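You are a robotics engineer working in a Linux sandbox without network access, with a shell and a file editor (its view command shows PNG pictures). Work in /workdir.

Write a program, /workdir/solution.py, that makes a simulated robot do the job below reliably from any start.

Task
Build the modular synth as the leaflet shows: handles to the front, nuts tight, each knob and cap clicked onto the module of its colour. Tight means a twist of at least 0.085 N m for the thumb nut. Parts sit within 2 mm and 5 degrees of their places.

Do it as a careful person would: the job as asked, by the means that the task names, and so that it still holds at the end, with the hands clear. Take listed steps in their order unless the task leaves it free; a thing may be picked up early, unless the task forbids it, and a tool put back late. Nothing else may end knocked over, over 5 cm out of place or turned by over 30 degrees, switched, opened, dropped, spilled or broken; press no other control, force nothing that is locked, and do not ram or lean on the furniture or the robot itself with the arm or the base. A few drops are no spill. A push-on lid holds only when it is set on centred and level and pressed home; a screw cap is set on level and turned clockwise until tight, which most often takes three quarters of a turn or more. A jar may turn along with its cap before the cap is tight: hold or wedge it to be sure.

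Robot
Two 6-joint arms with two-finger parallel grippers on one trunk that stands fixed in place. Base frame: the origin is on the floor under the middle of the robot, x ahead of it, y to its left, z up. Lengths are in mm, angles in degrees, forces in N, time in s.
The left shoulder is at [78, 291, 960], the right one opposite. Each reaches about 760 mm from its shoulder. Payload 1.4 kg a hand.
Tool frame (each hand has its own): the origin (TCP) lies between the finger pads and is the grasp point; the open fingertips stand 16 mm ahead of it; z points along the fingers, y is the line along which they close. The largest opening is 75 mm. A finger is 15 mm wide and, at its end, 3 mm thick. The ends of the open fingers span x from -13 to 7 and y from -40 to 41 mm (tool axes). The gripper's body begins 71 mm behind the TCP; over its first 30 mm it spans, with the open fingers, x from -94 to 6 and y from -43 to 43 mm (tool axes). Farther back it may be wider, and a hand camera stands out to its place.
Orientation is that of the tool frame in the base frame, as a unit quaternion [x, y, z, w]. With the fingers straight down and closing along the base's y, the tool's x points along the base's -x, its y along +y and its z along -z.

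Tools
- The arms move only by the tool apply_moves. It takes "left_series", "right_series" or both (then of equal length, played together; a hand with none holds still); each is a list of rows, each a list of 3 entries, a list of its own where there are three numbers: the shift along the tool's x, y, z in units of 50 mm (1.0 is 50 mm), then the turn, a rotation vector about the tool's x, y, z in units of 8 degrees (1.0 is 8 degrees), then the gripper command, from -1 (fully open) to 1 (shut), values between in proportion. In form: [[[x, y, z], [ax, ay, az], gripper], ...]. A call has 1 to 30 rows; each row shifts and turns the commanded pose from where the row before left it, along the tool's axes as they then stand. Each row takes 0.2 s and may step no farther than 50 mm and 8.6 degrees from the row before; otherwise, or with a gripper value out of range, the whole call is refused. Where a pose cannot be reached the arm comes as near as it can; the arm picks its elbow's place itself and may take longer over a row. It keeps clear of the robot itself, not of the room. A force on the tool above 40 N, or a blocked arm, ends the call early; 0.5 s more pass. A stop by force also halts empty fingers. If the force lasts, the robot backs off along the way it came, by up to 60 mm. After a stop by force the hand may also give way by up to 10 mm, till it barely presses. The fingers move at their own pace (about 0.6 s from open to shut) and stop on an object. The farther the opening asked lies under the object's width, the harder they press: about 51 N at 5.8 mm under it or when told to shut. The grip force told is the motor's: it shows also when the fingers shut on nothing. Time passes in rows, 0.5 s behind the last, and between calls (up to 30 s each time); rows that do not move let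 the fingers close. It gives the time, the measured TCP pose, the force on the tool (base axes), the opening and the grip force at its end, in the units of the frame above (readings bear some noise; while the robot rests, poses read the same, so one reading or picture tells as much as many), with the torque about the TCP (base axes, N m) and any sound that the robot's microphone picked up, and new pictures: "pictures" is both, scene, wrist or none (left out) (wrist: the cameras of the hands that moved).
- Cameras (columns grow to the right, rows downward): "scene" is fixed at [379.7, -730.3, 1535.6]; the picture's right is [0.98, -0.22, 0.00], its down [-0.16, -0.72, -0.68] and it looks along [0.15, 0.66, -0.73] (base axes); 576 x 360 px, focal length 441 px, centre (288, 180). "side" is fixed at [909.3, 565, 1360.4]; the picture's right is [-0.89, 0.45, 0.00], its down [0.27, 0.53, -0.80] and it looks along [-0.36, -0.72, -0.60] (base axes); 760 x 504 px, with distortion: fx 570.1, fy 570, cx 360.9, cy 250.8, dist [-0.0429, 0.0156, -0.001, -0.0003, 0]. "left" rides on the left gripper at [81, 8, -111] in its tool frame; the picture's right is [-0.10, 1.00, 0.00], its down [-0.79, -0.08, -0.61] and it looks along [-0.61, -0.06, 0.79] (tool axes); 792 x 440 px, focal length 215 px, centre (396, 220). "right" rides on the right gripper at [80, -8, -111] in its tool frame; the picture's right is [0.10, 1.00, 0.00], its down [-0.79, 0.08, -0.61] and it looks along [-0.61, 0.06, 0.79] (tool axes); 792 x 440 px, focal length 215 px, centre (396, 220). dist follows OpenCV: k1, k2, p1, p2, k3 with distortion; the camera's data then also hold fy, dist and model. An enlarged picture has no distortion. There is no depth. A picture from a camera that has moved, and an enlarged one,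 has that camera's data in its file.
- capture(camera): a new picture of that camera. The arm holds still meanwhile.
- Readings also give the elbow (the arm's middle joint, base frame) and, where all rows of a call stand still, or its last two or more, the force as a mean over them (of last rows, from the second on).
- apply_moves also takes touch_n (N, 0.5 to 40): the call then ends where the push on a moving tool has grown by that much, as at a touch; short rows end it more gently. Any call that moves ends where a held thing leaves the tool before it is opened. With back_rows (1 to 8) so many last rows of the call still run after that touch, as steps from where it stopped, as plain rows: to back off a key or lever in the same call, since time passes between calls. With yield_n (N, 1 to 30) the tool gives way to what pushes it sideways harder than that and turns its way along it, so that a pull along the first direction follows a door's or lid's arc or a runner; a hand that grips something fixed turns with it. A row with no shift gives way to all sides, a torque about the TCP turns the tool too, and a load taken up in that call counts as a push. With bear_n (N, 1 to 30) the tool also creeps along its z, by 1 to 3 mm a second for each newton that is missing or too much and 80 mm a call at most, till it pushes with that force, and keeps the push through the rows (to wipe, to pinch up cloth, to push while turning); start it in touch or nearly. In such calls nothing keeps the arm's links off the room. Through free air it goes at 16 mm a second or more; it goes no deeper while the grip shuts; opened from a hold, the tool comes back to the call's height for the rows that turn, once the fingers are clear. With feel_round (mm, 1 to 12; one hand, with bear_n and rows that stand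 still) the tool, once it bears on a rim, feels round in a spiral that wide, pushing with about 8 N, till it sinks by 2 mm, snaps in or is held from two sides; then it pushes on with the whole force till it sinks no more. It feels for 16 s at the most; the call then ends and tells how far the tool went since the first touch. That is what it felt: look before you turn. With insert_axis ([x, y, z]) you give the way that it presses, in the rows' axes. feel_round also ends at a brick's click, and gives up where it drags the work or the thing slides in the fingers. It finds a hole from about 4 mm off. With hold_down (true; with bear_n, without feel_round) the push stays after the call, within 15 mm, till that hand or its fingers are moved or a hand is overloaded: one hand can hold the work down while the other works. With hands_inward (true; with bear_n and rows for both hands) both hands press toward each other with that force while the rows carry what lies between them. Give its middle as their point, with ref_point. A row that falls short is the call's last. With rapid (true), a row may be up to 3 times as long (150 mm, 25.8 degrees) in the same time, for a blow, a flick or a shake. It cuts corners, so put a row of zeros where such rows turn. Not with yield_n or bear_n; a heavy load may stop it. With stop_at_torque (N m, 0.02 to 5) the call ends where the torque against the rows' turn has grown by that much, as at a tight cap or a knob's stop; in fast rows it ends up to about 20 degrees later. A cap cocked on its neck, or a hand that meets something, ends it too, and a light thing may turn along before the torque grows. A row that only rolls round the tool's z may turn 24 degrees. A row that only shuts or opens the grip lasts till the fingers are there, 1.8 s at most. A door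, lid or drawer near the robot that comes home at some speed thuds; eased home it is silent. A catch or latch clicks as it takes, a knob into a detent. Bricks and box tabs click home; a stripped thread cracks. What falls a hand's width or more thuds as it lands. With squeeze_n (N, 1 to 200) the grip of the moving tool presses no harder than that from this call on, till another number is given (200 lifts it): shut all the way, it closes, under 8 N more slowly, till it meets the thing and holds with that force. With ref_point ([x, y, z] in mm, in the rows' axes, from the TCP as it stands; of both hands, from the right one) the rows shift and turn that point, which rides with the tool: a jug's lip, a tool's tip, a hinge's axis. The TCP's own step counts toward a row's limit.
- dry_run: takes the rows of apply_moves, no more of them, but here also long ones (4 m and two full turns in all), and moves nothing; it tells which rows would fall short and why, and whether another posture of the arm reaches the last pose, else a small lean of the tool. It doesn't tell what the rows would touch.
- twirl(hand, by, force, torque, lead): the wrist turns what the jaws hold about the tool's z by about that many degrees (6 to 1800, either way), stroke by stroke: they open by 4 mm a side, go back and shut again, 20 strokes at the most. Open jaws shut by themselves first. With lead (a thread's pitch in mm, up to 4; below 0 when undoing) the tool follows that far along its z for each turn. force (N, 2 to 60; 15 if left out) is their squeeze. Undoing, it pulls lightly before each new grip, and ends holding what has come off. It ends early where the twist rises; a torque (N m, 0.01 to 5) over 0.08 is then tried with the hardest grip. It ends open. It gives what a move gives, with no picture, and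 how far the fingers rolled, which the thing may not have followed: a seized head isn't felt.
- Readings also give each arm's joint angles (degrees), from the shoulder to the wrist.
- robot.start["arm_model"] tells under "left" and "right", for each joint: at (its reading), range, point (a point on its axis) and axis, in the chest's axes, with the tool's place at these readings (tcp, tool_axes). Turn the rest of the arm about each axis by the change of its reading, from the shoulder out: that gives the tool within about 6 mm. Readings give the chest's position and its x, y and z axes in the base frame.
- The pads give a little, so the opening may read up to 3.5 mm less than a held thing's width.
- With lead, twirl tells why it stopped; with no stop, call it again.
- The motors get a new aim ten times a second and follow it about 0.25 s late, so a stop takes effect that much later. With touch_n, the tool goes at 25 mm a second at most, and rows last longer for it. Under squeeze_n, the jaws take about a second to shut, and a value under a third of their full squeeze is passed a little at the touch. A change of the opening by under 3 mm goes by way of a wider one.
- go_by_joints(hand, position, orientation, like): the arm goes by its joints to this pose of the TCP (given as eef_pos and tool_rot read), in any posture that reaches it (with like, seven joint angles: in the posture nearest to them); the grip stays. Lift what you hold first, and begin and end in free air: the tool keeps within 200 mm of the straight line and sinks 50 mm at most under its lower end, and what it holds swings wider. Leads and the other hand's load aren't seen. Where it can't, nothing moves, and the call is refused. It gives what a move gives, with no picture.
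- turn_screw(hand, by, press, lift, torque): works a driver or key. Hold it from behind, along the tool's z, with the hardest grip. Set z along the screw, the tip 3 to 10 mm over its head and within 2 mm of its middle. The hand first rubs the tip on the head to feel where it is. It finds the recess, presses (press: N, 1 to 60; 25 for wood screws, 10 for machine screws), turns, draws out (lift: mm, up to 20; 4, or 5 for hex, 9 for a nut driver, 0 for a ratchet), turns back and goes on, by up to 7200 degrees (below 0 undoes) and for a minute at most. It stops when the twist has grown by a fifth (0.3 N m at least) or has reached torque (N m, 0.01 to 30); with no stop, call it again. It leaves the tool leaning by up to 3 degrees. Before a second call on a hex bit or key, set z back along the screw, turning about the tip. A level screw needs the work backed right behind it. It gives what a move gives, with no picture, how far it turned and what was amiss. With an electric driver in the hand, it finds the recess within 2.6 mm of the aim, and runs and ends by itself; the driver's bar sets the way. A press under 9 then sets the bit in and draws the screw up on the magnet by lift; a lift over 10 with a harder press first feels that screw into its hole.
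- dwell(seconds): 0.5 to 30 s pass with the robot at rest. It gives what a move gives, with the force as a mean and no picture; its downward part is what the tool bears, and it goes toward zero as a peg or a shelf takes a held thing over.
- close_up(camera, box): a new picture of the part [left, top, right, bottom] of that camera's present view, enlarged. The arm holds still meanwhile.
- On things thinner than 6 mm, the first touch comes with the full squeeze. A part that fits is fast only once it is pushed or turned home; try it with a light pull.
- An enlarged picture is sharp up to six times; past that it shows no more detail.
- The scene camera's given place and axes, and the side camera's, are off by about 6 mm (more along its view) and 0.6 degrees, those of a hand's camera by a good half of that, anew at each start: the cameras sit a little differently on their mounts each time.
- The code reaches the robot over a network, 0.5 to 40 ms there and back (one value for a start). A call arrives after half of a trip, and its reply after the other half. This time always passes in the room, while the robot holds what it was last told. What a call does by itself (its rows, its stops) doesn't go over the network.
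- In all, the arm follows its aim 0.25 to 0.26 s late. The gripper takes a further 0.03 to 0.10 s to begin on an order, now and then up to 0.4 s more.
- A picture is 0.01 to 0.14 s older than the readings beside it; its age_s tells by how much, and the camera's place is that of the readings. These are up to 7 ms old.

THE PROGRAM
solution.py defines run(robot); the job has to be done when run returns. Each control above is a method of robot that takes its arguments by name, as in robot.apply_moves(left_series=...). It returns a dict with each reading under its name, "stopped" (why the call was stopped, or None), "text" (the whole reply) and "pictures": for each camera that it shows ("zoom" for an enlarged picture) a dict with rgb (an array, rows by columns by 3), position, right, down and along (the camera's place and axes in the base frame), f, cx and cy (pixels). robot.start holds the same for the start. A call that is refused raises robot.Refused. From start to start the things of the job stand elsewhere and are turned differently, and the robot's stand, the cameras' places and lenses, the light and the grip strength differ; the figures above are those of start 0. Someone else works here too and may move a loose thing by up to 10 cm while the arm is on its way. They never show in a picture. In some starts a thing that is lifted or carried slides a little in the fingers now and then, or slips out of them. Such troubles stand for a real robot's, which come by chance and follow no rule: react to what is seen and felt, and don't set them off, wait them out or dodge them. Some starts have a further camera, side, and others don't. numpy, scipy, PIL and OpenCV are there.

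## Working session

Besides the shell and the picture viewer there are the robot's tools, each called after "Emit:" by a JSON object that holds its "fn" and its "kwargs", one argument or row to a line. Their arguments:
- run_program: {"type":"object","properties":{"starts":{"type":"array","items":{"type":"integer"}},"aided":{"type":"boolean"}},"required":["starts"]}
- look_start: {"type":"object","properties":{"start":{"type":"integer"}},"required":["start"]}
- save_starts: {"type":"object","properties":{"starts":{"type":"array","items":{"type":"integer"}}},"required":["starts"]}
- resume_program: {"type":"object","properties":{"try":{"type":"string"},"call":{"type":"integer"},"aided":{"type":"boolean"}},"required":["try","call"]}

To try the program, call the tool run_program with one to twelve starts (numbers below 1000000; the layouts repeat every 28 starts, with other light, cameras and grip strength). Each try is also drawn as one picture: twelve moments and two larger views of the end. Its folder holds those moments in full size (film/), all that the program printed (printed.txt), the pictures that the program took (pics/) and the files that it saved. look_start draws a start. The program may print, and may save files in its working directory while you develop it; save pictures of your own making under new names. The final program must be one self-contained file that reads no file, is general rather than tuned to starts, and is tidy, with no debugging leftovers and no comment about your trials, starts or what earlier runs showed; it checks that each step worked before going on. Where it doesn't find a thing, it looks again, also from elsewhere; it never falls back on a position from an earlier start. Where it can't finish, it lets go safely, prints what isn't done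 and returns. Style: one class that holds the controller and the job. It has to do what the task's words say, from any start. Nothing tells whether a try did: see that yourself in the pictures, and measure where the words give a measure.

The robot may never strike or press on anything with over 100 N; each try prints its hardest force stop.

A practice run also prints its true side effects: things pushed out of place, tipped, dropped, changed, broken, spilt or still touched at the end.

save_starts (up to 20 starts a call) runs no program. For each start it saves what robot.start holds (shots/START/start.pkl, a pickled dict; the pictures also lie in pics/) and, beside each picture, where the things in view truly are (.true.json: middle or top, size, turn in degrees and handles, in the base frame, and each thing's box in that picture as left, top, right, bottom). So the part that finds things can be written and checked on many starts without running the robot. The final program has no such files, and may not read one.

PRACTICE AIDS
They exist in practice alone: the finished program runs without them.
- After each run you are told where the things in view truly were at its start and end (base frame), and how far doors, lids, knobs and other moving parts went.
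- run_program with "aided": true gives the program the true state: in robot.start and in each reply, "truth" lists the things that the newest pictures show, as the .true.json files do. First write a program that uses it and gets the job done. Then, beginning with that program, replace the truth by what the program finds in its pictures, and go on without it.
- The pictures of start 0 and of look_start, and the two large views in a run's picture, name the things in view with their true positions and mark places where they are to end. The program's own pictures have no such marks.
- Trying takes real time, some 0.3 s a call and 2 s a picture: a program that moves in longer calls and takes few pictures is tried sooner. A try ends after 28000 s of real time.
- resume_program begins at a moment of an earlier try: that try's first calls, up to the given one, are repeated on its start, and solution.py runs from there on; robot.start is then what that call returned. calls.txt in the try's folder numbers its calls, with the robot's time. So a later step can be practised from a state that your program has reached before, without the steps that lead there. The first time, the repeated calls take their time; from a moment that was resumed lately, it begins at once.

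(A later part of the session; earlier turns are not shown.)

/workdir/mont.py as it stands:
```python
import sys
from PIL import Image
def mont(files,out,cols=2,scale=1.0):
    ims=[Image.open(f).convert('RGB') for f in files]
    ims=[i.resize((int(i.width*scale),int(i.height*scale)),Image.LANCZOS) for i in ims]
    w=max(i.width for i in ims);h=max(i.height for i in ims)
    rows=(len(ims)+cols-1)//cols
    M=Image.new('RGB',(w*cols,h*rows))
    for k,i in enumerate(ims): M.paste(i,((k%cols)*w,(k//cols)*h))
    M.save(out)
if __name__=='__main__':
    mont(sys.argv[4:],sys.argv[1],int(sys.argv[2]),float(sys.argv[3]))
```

View /workdir/tmp/a.png

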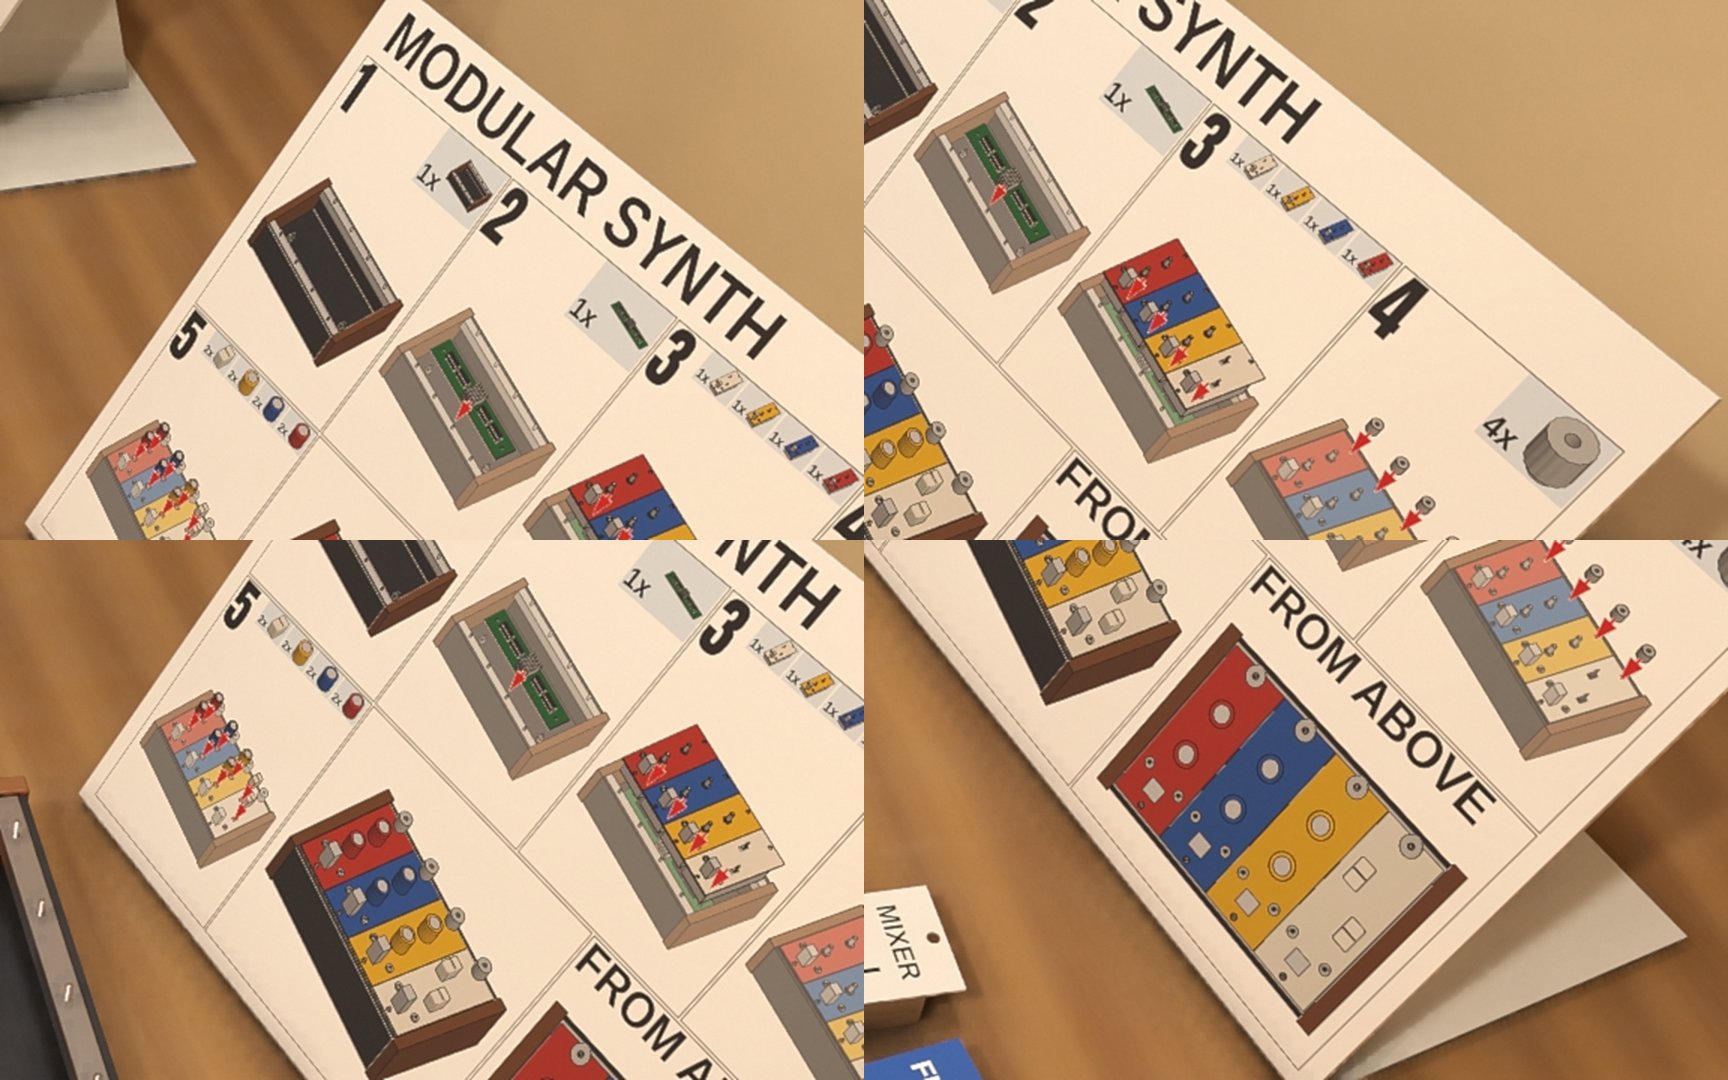

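View /workdir/tmp/b.png

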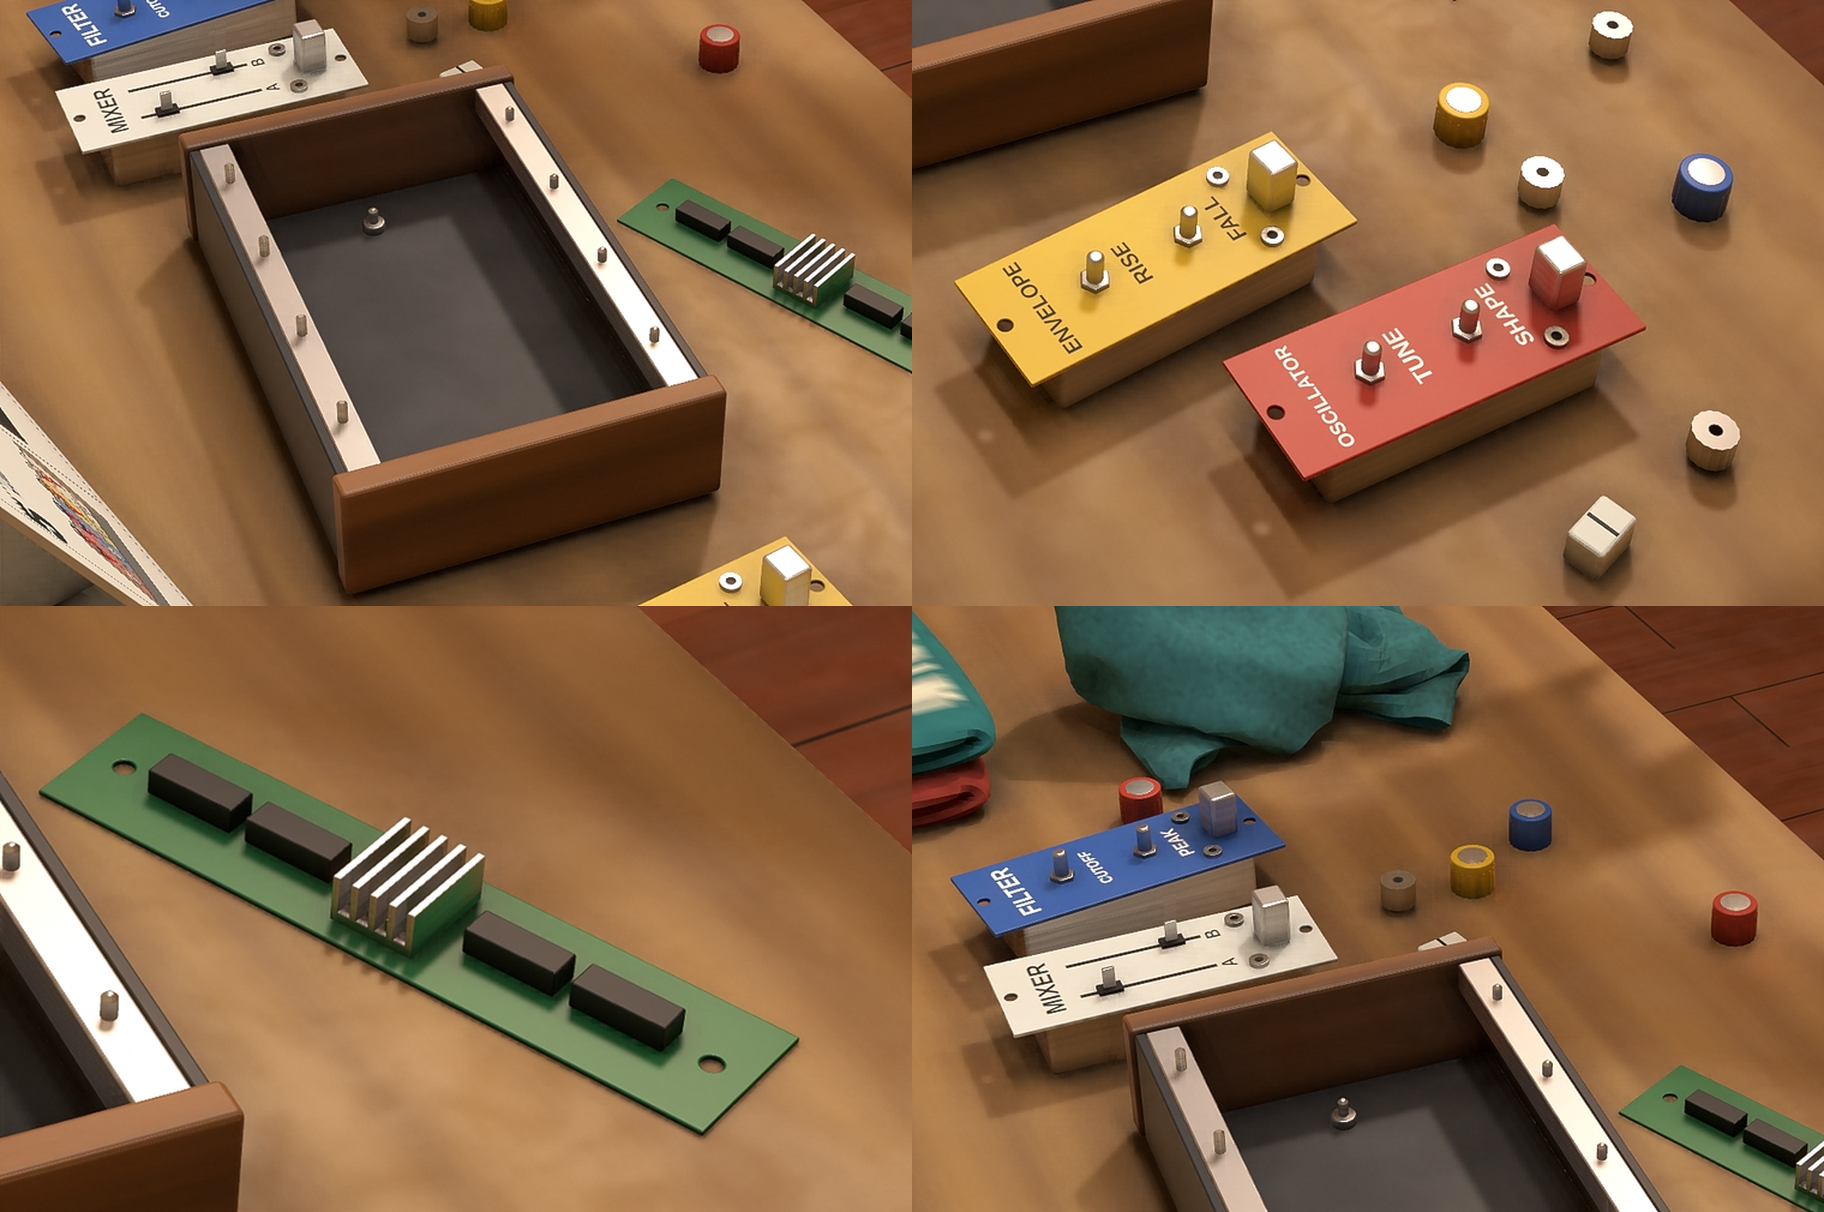

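View /workdir/tmp/c.png

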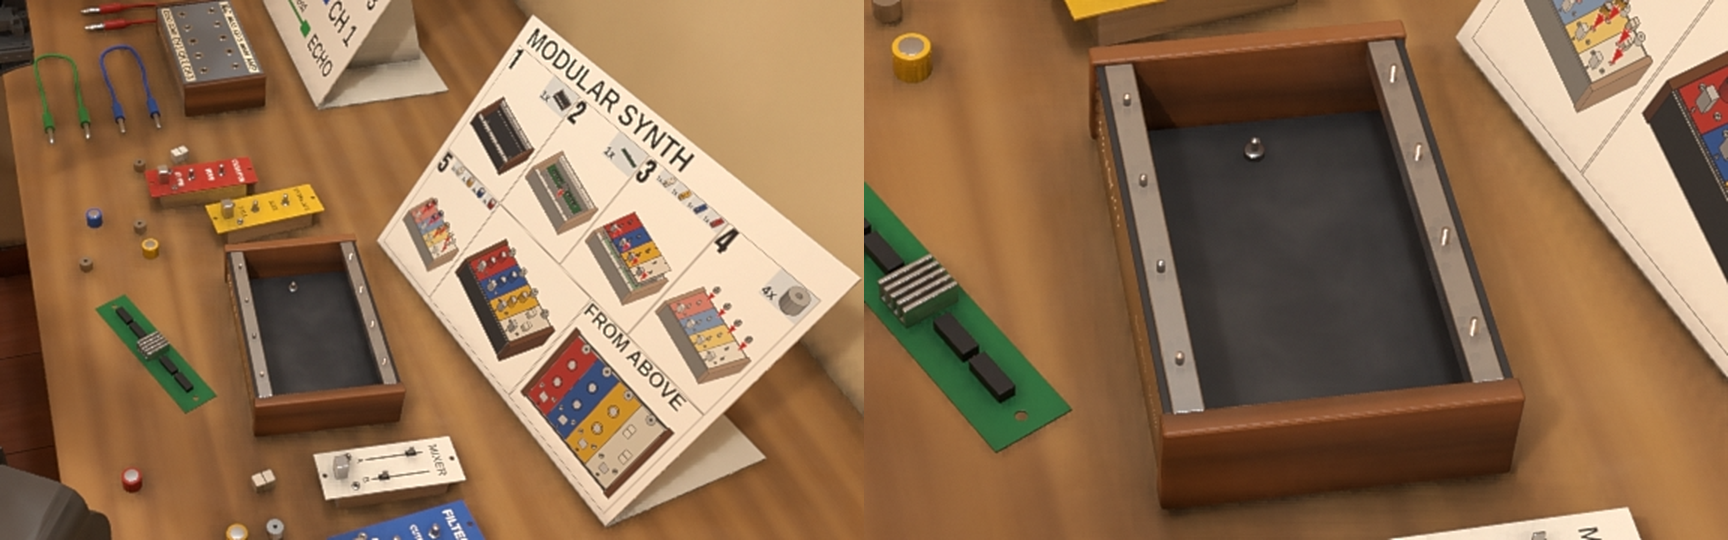

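View /workdir/runs/001_start0/film.png

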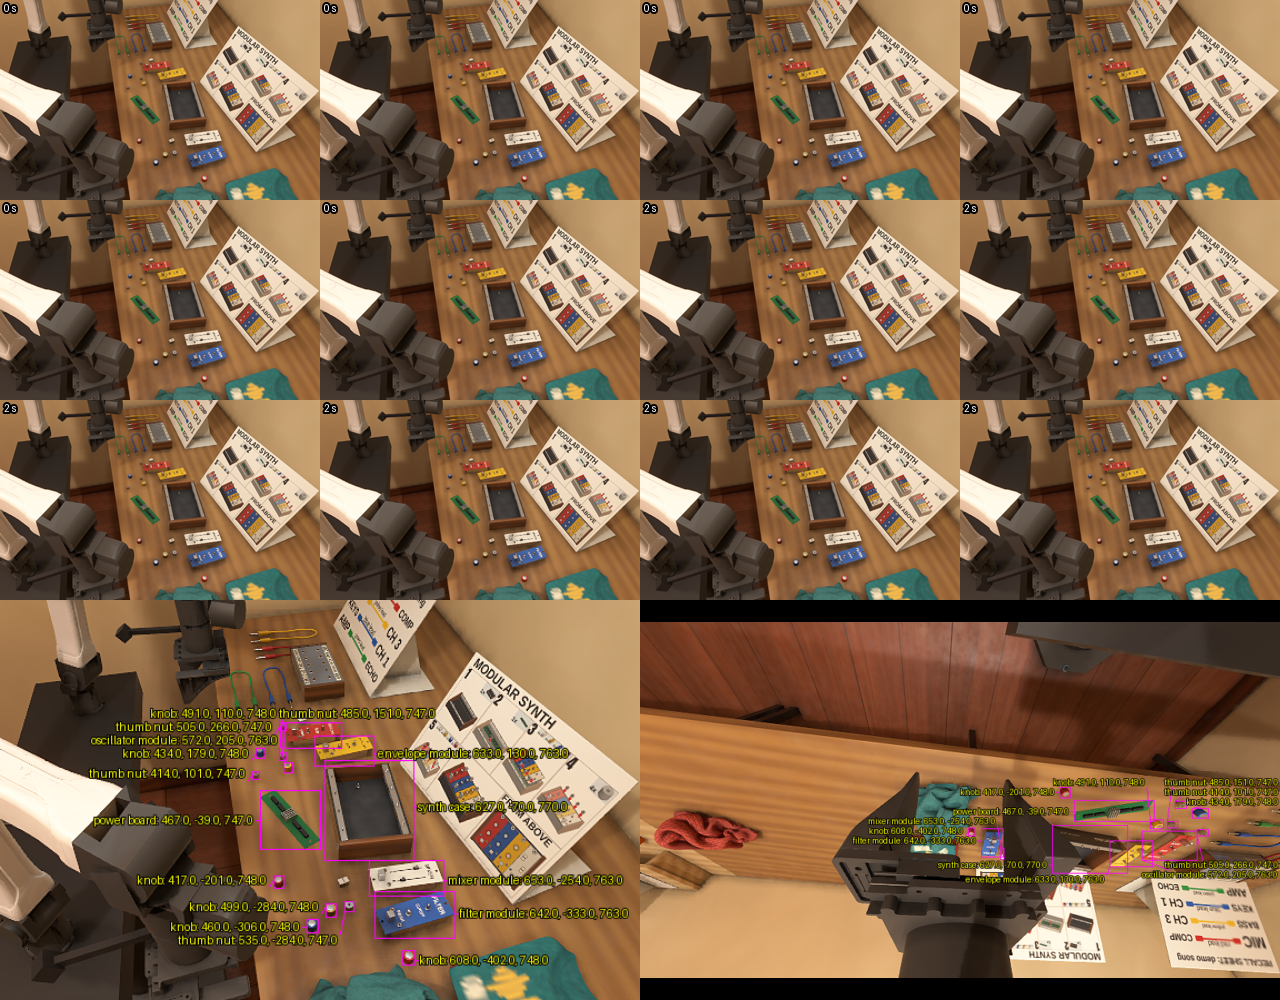

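```bash
cd /workdir; cat > tmp/v.py <<'E'
import pickle,json,glob,numpy as np
from PIL import Image
fs=[]
for s in range(14):
    d=pickle.load(open(f'shots/{s}/start.pkl','rb'))
    if s==0:
        print(d.keys()); print(json.dumps(d['arm_model'],default=lambda a:a.tolist()))
    print('==',s,list(d['pictures']), d['left_eef_pos'],d['right_eef_pos'],d['chest position'], d['chest axes'][0])
    for c,p in d['pictures'].items():
        print('   ',c,p['rgb'].shape,p['position'],p['along'],p['f'],p['cx'],p['cy'],p.get('dist'),p.get('model'))
    Image.fromarray(d['pictures']['scene']['rgb']).save(f'tmp/sc{s:02d}.png')
    t=json.load(open(f'shots/{s}/pics/000_scene.true.json'))
    print('   ',[(x['name'][:5],[int(v) for v in x['centre']],int(x['yaw'])) for x in t['things'][:6]], [x['size'] for x in t['things'][:3]], len(t['things']))
E
python3 tmp/v.py; python3 mont.py tmp/a.png 3 1.1 tmp/sc0[1-9].png tmp/sc1[0-2].png
```

```text
dict_keys(['stopped', 'text', 'clock', 'left_eef_pos', 'left_tool_rot', 'left_contact_force', 'left_torque', 'left_grip_width', 'left_gripper_force', 'left_joint angles', 'left_elbow', 'right_eef_pos', 'right_tool_rot', 'right_contact_force', 'right_torque', 'right_grip_width', 'right_gripper_force', 'right_joint angles', 'right_elbow', 'chest position', 'chest axes', 'pictures', 'arm_model'])
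{"left": {"at": [27.52, 9.58, 0.0, 95.29, 74.74, 89.54, 26.94], "range": [[-148.0, 173.0], [-88.0, 118.0], [0.0, 0.0], [2.0, 175.0], [-88.0, 88.0], [2.0, 178.0], [-118.0, 118.0]], "point": [[60.0, 300.0, -40.9], [77.7, 290.7, 0.0], [77.7, 290.7, 0.0], [116.7, 270.4, 260.3], [340.4, 153.9, 255.4], [375.9, 135.5, 181.7], [340.9, 153.4, 146.1]], "axis": [[0.0, 0.0, -1.0], [0.462, 0.8869, 0.0], [0.0, 0.0, 0.0], [0.462, 0.8869, 0.0], [0.462, 0.8869, 0.0], [0.8869, -0.462, 0.0068], [-0.0023, 0.0103, 0.9999]], "slides": [false, false, false, false, false, false, false], "tcp": [297.2, 152.5, 15.0], "tool_axes": [[-0.9999, 0.0101, -0.0024], [0.0101, 0.9999, -0.0102], [0.0023, -0.0103, -0.9999]]}, "right": {"at": [-32.52, 5.02, 0.0, 100.57, 74.21, 90.48, -31.89], "range": [[-148.0, 173.0], [-88.0, 118.0], [0.0, 0.0], [2.0, 175.0], [-88.0, 88.0], [2.0, 178.0], [-118.0, 118.0]], "point": [[60.0, -300.0, -40.9], [76.9, -310.7, 0.0], [76.9, -310.7, 0.0], [96.4, -323.2, 263.0], [309.0, -458.7, 254.9], [342.5, -480.1, 181.0], [309.1, -459.1, 145.6]], "axis": [[0.0, 0.0, 1.0], [0.5376, 0.8432, 0.0], [0.0, 0.0, 0.0], [0.5376, 0.8432, 0.0], [0.5376, 0.8432, 0.0], [-0.8432, 0.5376, -0.0033], [-0.0016, -0.0088, -1.0]], "slides": [false, false, false, false, false, false, false], "tcp": [264.9, -459.8, 14.7], "tool_axes": [[-0.9999, 0.011, 0.0015], [0.011, 0.9999, -0.0088], [-0.0016, -0.0088, -1.0]]}}
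== 0 ['scene', 'right', 'left', 'side'] [297.2, 152.6, 974.8] [265.3, -459.7, 974.8] [0.0, -0.3, 959.9] [1.0, 0.0004, 0.0]
    scene (360, 576, 3) [ 379.7 -730.3 1535.6] [ 0.1469  0.6637 -0.7335] 440.7 288.0 180.0 None None
    right (440, 792, 3) [ 185.  -465.  1085.3] [ 0.6099  0.0469 -0.7911] 215.2 396.0 220.0 None None
    left (440, 792, 3) [ 216.2  162.  1085.9] [ 0.6118 -0.0731 -0.7876] 215.2 396.0 220.0 None None
    side (504, 760, 3) [ 909.3  565.  1360.4] [-0.359  -0.7169 -0.5976] 570.1 360.9 250.8 [-0.0429  0.0156 -0.001  -0.0003  0.    ] radial
    [('synth', [627, -70, 770], -96), ('power', [467, -39, 747], 113), ('oscil', [572, 205, 763], -90), ('filte', [642, -333, 763], -86), ('envel', [633, 130, 763], -85), ('mixer', [653, -254, 763], -94)] [[229.0, 148.0, 61.0], [180.0, 40.0, 14.0], [50.0, 132.0, 47.0]] 16
== 1 ['scene', 'right', 'left', 'side'] [313.8, 240.0, 974.7] [291.0, -408.8, 972.8] [-0.1, -0.1, 960.1] [1.0, 0.0004, 0.0]
    scene (360, 576, 3) [ 360.7 -587.7 1629.1] [ 0.1658  0.6411 -0.7493] 494.5 288.0 180.0 None None
    right (440, 792, 3) [ 212.5 -415.3 1084.3] [ 0.6001  0.0501 -0.7984] 215.2 396.0 220.0 None None
    left (440, 792, 3) [ 232.5  249.  1085.4] [ 0.6112 -0.0693 -0.7884] 215.2 396.0 220.0 None None
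    side (504, 760, 3) [1026.5 -384.7 1628.9] [-0.4519  0.4288 -0.7822] 594.5 360.9 250.8 [-0.0429  0.0156 -0.001  -0.0003  0.    ] radial
    [('synth', [662, 105, 770], -83), ('power', [515, 68, 747], -95), ('oscil', [670, 381, 763], -117), ('filte', [675, -194, 763], -76), ('envel', [696, 281, 763], -88), ('mixer', [674, -87, 763], -92)] [[229.0, 148.0, 61.0], [180.0, 40.0, 14.0], [50.0, 132.0, 47.0]] 16
== 2 ['scene', 'right', 'left', 'side'] [271.2, 194.9, 1032.5] [295.7, -401.4, 973.5] [0.0, -0.1, 960.0] [1.0, 0.0004, 0.0]
    scene (360, 576, 3) [ 180.8  705.2 1360.8] [ 0.2174 -0.7536 -0.6204] 411.2 288.0 180.0 None None
    right (440, 792, 3) [ 216.7 -409.  1085. ] [ 0.6009  0.051  -0.7977] 215.2 396.0 220.0 None None
    left (440, 792, 3) [ 190.7  205.1 1143.2] [ 0.6099 -0.0698 -0.7894] 215.2 396.0 220.0 None None
    side (504, 760, 3) [ 507.9 -550.9 1607.4] [-0.1422  0.5535 -0.8206] 582.1 360.9 250.8 [-0.0429  0.0156 -0.001  -0.0003  0.    ] radial
    [('synth', [475, 42, 770], -97), ('power', [326, 52, 747], -106), ('oscil', [535, 327, 763], -88), ('filte', [510, -260, 763], -86), ('envel', [500, 237, 763], 86), ('mixer', [537, -162, 763], -66)] [[229.0, 148.0, 61.0], [180.0, 40.0, 14.0], [50.0, 132.0, 47.0]] 16
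== 3 ['scene', 'right', 'left', 'side'] [336.3, 208.3, 975.8] [291.6, -413.3, 974.0] [0.0, 0.2, 960.0] [1.0, 0.0, 0.0]
    scene (360, 576, 3) [ -70.2  729.2 1057.5] [ 0.5405 -0.8155 -0.2069] 494.5 288.0 180.0 None None
    right (440, 792, 3) [ 212.5 -419.1 1084.8] [ 0.606   0.0465 -0.7941] 215.2 396.0 220.0 None None
    left (440, 792, 3) [ 254.7  216.9 1086.5] [ 0.6114 -0.067  -0.7884] 215.2 396.0 220.0 None None
    side (504, 760, 3) [ 974.5 -327.5 1522.8] [-0.5452  0.3664 -0.754 ] 554.4 360.9 250.8 [-0.0429  0.0156 -0.001  -0.0003  0.    ] radial
    [('synth', [571, 35, 770], -103), ('power', [431, 9, 747], -85), ('oscil', [544, 304, 763], -89), ('filte', [585, -243, 763], -74), ('envel', [592, 222, 763], -87), ('mixer', [614, -152, 763], -87)] [[229.0, 148.0, 61.0], [180.0, 40.0, 14.0], [50.0, 132.0, 47.0]] 16
== 4 ['scene', 'right', 'left', 'side'] [247.3, 474.5, 973.0] [309.6, -127.9, 975.0] [0.1, 0.1, 959.8] [1.0, 0.0004, 0.0]
    scene (360, 576, 3) [ 427.3 -736.7 1446.4] [ 0.0229  0.7262 -0.6871] 429.5 288.0 180.0 None None
    right (440, 792, 3) [ 228.8 -135.9 1085.2] [ 0.6149  0.0661 -0.7858] 215.2 396.0 220.0 None None
    left (440, 792, 3) [ 167.4  480.7 1084.6] [ 0.6055 -0.051  -0.7942] 215.2 396.0 220.0 None None
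    side (504, 760, 3) [-108.2 -666.9 1108.4] [ 0.6409  0.7099 -0.2919] 634.5 360.9 250.8 [-0.0429  0.0156 -0.001  -0.0003  0.    ] radial
    [('synth', [607, -88, 770], -92), ('power', [412, -42, 747], 125), ('oscil', [612, 191, 763], -86), ('filte', [541, -357, 763], -98), ('envel', [587, 104, 763], -86), ('mixer', [536, -247, 763], -89)] [[229.0, 148.0, 61.0], [180.0, 40.0, 14.0], [50.0, 132.0, 47.0]] 16
== 5 ['scene', 'right', 'left', 'side'] [295.7, 155.6, 1006.5] [260.2, -463.4, 1015.7] [-0.0, -0.0, 959.9] [1.0, 0.0, 0.0]
    scene (360, 576, 3) [ 345.7 -751.5 1535.3] [ 0.2015  0.6724 -0.7122] 474.3 288.0 180.0 None None
    right (440, 792, 3) [ 180.5 -470.8 1126.6] [ 0.6066  0.0474 -0.7936] 215.2 396.0 220.0 None None
    left (440, 792, 3) [ 215.3  166.4 1117.3] [ 0.6112 -0.0748 -0.7879] 215.2 396.0 220.0 None None
    side (504, 760, 3) [ 956.5  425.4 1523.5] [-0.4399 -0.5027 -0.7442] 566.9 360.9 250.8 [-0.0429  0.0156 -0.001  -0.0003  0.    ] radial
    [('synth', [672, -62, 770], -97), ('power', [498, -71, 747], -62), ('oscil', [735, 201, 763], -65), ('filte', [669, -349, 763], -83), ('envel', [669, 107, 763], -87), ('mixer', [682, -243, 763], -86)] [[229.0, 148.0, 61.0], [180.0, 40.0, 14.0], [50.0, 132.0, 47.0]] 16
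== 6 ['scene', 'right', 'left', 'side'] [318.4, 235.1, 975.1] [286.9, -416.8, 971.7] [0.1, 0.0, 960.0] [1.0, 0.0004, 0.0]
    scene (360, 576, 3) [ 322.6  487.7 1653.6] [ 0.1476 -0.4642 -0.8733] 415.7 288.0 180.0 None None
    right (440, 792, 3) [ 206.7 -423.5 1083. ] [ 0.6009  0.0509 -0.7977] 215.2 396.0 220.0 None None
    left (440, 792, 3) [ 238.1  243.7 1085.1] [ 0.6141 -0.0695 -0.7863] 215.2 396.0 220.0 None None
    side (504, 760, 3) [  66.8 -358.9 1653.9] [ 0.4111  0.3973 -0.8204] 638.1 360.9 250.8 [-0.0429  0.0156 -0.001  -0.0003  0.    ] radial
    [('synth', [639, 48, 770], -97), ('power', [447, 12, 747], -128), ('oscil', [719, 318, 763], -60), ('filte', [615, -243, 763], -80), ('envel', [604, 219, 763], -89), ('mixer', [602, -156, 763], -92)] [[229.0, 148.0, 61.0], [180.0, 40.0, 14.0], [50.0, 132.0, 47.0]] 16
== 7 ['scene', 'right', 'left', 'side'] [298.7, 259.9, 1008.2] [302.1, -386.7, 976.3] [0.0, -0.2, 959.9] [1.0, 0.0004, 0.0]
    scene (360, 576, 3) [ 900.7 -173.7 1646.7] [-0.4844  0.2604 -0.8352] 471.5 288.0 180.0 None None
    right (440, 792, 3) [ 223.3 -393.1 1087.9] [ 0.6018  0.0507 -0.797 ] 215.2 396.0 220.0 None None
    left (440, 792, 3) [ 217.2  268.6 1118.6] [ 0.615  -0.0661 -0.7857] 215.2 396.0 220.0 None None
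    side (504, 760, 3) [ 246.9  -19.6 1814.4] [ 0.1336  0.1552 -0.9788] 599.1 360.9 250.8 [-0.0429  0.0156 -0.001  -0.0003  0.    ] radial
    [('synth', [522, 103, 770], -97), ('power', [318, 82, 747], -110), ('oscil', [575, 377, 763], -128), ('filte', [498, -181, 763], -85), ('envel', [520, 265, 763], -90), ('mixer', [553, -75, 763], -84)] [[229.0, 148.0, 61.0], [180.0, 40.0, 14.0], [50.0, 132.0, 47.0]] 16
== 8 ['scene', 'right', 'left', 'side'] [275.6, 436.4, 973.8] [359.0, -218.1, 975.2] [0.0, -0.2, 960.1] [1.0, 0.0, 0.0]
    scene (360, 576, 3) [ 782.6  662.7 1597.2] [-0.3083 -0.6613 -0.6838] 494.5 288.0 180.0 None None
    right (440, 792, 3) [ 279.6 -226.8 1085.1] [ 0.6128  0.0689 -0.7872] 215.2 396.0 220.0 None None
    left (440, 792, 3) [ 192.9  443.4 1083.5] [ 0.6039 -0.0515 -0.7955] 215.2 396.0 220.0 None None
    side (504, 760, 3) [  81.8 -662.1 1596.8] [ 0.3716  0.5466 -0.7504] 642.3 360.9 250.8 [-0.0429  0.0156 -0.001  -0.0003  0.    ] radial
    [('synth', [588, -126, 770], -87), ('power', [408, -144, 747], -59), ('oscil', [596, 189, 763], -107), ('filte', [694, -381, 763], -73), ('envel', [573, 87, 763], -80), ('mixer', [585, -293, 763], -88)] [[229.0, 148.0, 61.0], [180.0, 40.0, 14.0], [50.0, 132.0, 47.0]] 16
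== 9 ['scene', 'right', 'left', 'side'] [304.6, 136.5, 975.1] [274.6, -444.9, 975.0] [0.1, 0.2, 960.1] [1.0, 0.0, 0.0]
    scene (360, 576, 3) [ 346.5 -683.2 1535.4] [ 0.1472  0.6696 -0.728 ] 458.6 288.0 180.0 None None
    right (440, 792, 3) [ 194.2 -452.3 1086.2] [ 0.6063  0.0468 -0.7939] 215.2 396.0 220.0 None None
    left (440, 792, 3) [ 224.7  146.7 1085.7] [ 0.6098 -0.0753 -0.789 ] 215.2 396.0 220.0 None None
    side (504, 760, 3) [ 965.2  284.9 1535.2] [-0.5166 -0.3881 -0.7632] 554.1 360.9 250.8 [-0.0429  0.0156 -0.001  -0.0003  0.    ] radial
    [('synth', [618, -2, 770], -82), ('power', [428, 22, 747], -94), ('oscil', [597, 262, 763], -69), ('filte', [682, -283, 763], -104), ('envel', [620, 165, 763], -90), ('mixer', [635, -192, 763], -82)] [[229.0, 148.0, 61.0], [180.0, 40.0, 14.0], [50.0, 132.0, 47.0]] 16
== 10 ['scene', 'right', 'left', 'side'] [295.5, 170.7, 1028.7] [281.7, -425.0, 972.9] [-0.1, 0.3, 960.0] [1.0, 0.0004, 0.0]
    scene (360, 576, 3) [ -12.   667.8 1185.9] [ 0.5076 -0.7711 -0.3843] 450.9 288.0 180.0 None None
    right (440, 792, 3) [ 201.8 -430.8 1084.5] [ 0.6007  0.0512 -0.7979] 215.2 396.0 220.0 None None
    left (440, 792, 3) [ 210.6  181.8 1135.9] [ 0.6429 -0.0867 -0.761 ] 215.2 396.0 220.0 None None
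    side (504, 760, 3) [ 608.7 -749.1 1382.6] [-0.2059  0.7848 -0.5846] 661.8 360.9 250.8 [-0.0429  0.0156 -0.001  -0.0003  0.    ] radial
    [('synth', [583, 39, 770], -101), ('power', [400, 13, 747], 111), ('oscil', [552, 316, 763], -107), ('filte', [558, -228, 763], -104), ('envel', [617, 219, 763], -79), ('mixer', [565, -136, 763], -90)] [[229.0, 148.0, 61.0], [180.0, 40.0, 14.0], [50.0, 132.0, 47.0]] 16
== 11 ['scene', 'right', 'left', 'side'] [341.2, 199.2, 976.2] [289.9, -411.5, 975.2] [-0.1, 0.1, 960.0] [1.0, 0.0004, 0.0]
    scene (360, 576, 3) [  16.4  775.4 1148.4] [ 0.4315 -0.8288 -0.3562] 494.5 288.0 180.0 None None
    right (440, 792, 3) [ 212.1 -418.4 1086.5] [ 0.6006  0.0533 -0.7977] 215.2 396.0 220.0 None None
    left (440, 792, 3) [ 259.9  209.  1086.7] [ 0.6121 -0.0685 -0.7877] 215.2 396.0 220.0 None None
    side (504, 760, 3) [ 791.7  558.4 1470.6] [-0.4315 -0.5313 -0.7291] 532.3 360.9 250.8 [-0.0429  0.0156 -0.001  -0.0003  0.    ] radial
    [('synth', [486, 12, 770], 173), ('power', [318, 28, 747], -88), ('oscil', [576, 341, 763], -97), ('filte', [541, -243, 763], -104), ('envel', [622, 228, 763], -72), ('mixer', [484, -126, 763], -85)] [[229.0, 148.0, 61.0], [180.0, 40.0, 14.0], [50.0, 132.0, 47.0]] 16
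== 12 ['scene', 'right', 'left', 'side'] [277.5, 437.2, 1010.9] [342.8, -196.1, 975.4] [0.0, -0.2, 960.0] [1.0, 0.0, 0.0]
    scene (360, 576, 3) [ 416.8 -721.9 1551.4] [ 0.0903  0.6244 -0.7759] 403.8 288.0 180.0 None None
    right (440, 792, 3) [ 261.4 -204.9 1085.3] [ 0.6118  0.0725 -0.7878] 215.2 396.0 220.0 None None
    left (440, 792, 3) [ 197.6  443.  1122. ] [ 0.6086 -0.0503 -0.7919] 215.2 396.0 220.0 None None
    side (504, 760, 3) [ 785.8  485.3 1693.1] [-0.2565 -0.5463 -0.7973] 630.6 360.9 250.8 [-0.0429  0.0156 -0.001  -0.0003  0.    ] radial
    [('synth', [583, -125, 770], -87), ('power', [420, -76, 747], 89), ('oscil', [618, 191, 763], -113), ('filte', [608, -396, 763], -88), ('envel', [618, 64, 763], -117), ('mixer', [592, -323, 763], -92)] [[229.0, 148.0, 61.0], [180.0, 40.0, 14.0], [50.0, 132.0, 47.0]] 16
== 13 ['scene', 'right', 'left', 'side'] [328.0, 221.2, 998.9] [284.6, -423.8, 973.3] [0.0, 0.2, 960.0] [1.0, 0.0, 0.0]
    scene (360, 576, 3) [ 621.7 -620.  1613. ] [-0.1599  0.6157 -0.7715] 473.8 288.0 180.0 None None
    right (440, 792, 3) [ 204.2 -430.5 1084.4] [ 0.6041  0.0482 -0.7954] 215.2 396.0 220.0 None None
    left (440, 792, 3) [ 247.9  230.7 1109.2] [ 0.6138 -0.0707 -0.7863] 215.2 396.0 220.0 None None
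    side (504, 760, 3) [ 195.   845.2 1127.6] [ 0.3694 -0.8834 -0.2883] 670.5 360.9 250.8 [-0.0429  0.0156 -0.001  -0.0003  0.    ] radial
    [('synth', [562, 35, 770], -79), ('power', [390, 63, 747], 109), ('oscil', [562, 312, 763], -114), ('filte', [567, -232, 763], -95), ('envel', [571, 215, 763], -86), ('mixer', [650, -138, 763], -91)] [[229.0, 148.0, 61.0], [180.0, 40.0, 14.0], [50.0, 132.0, 47.0]] 16
```

View /workdir/tmp/a.png

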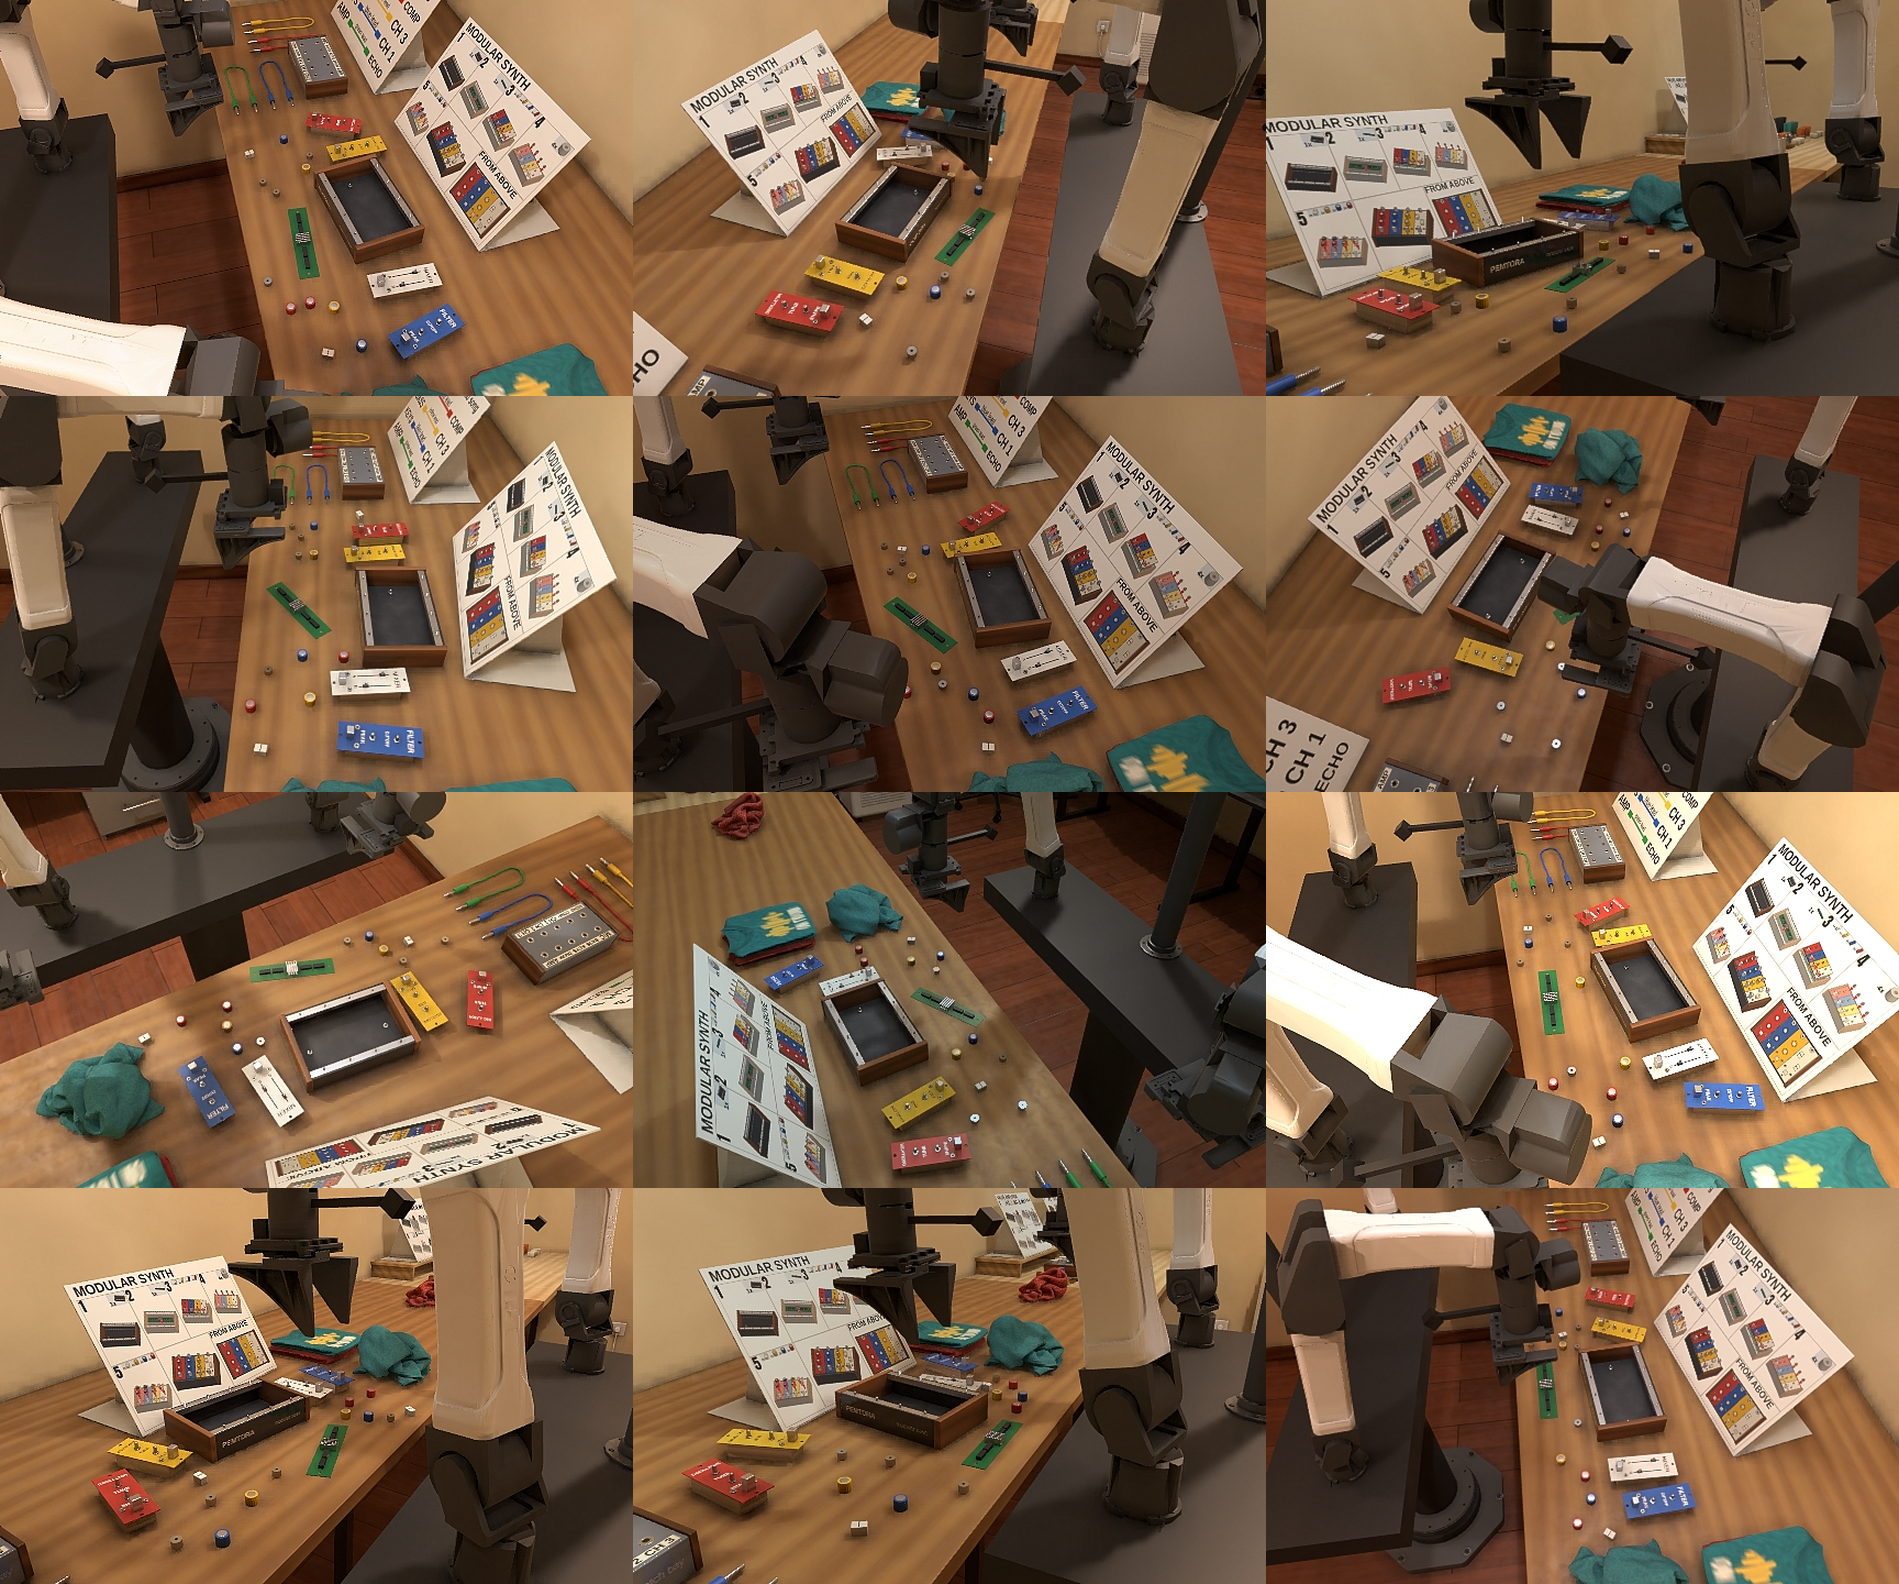

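```bash
cd /workdir; cat > solution.py <<'E'
import numpy as np, json, pickle, os, sys, time
from scipy.spatial.transform import Rotation as Rot
np.set_printoptions(precision=2,suppress=True,linewidth=200)
def run(robot):
    h='left'
    def show(r,tag):
        R=Rot.from_quat(r[h+'_tool_rot'])
        e=(R*Rot.from_quat([0,1,0,0]).inv()).as_rotvec(degrees=True)
        print(tag,r['clock'],r[h+'_eef_pos'],e,'F',r[h+'_contact_force'],'q',r[h+'_joint angles'],r[h+'_grip_width'],r['stopped'])
    def mv(rows,tag,**k):
        t=time.time()
        r=robot.apply_moves(**{h+'_series':[[[a/50 for a in s],[a/8 for a in w],g] for s,w,g in rows]},**k)
        show(r,tag+' %.2f'%(time.time()-t)); return r
    Z=[0,0,0]
    show(robot.start,'start')
    r=mv([(Z,Z,-1)],'zero'); print(r['text']); print(r.keys())
    mv([(Z,Z,-1)],'zero')
    mv([([-40,0,15],Z,-1)]*4,'fwd')
    mv([(Z,Z,-1)],'zero')
    mv([(Z,Z,-1)],'zero')
    for ax in range(3):
        for sg in (1,-1):
            for i in range(10):
                d=[0,0,0]; d[ax]=sg*1.5
                mv([(d,Z,-1)],'s%d %+d'%(ax,sg))
    t=time.time()
    r=robot.capture(camera='left'); print(r['text'],r.keys(),time.time()-t)
    r=mv([(Z,Z,1)],'shut')
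    t=time.time()
    r=robot.close_up(camera='left',box=[330,150,462,223]); print(r['text'],r.keys(),time.time()-t)
    r=robot.close_up(camera='left',box=[264,120,528,266]); print(r['text'],r.keys())
    r=mv([(Z,Z,0.5)],'half')
    r=robot.close_up(camera='left',box=[264,120,528,266]); print(r['text'],r.keys())
    r=robot.dry_run(left_series=[[[-10,0,0],Z,0]]); print(r)
    r=robot.dry_run(left_series=[[[-1,0,0],Z,0]]); print(r)
E
```

```text
(no output)
```

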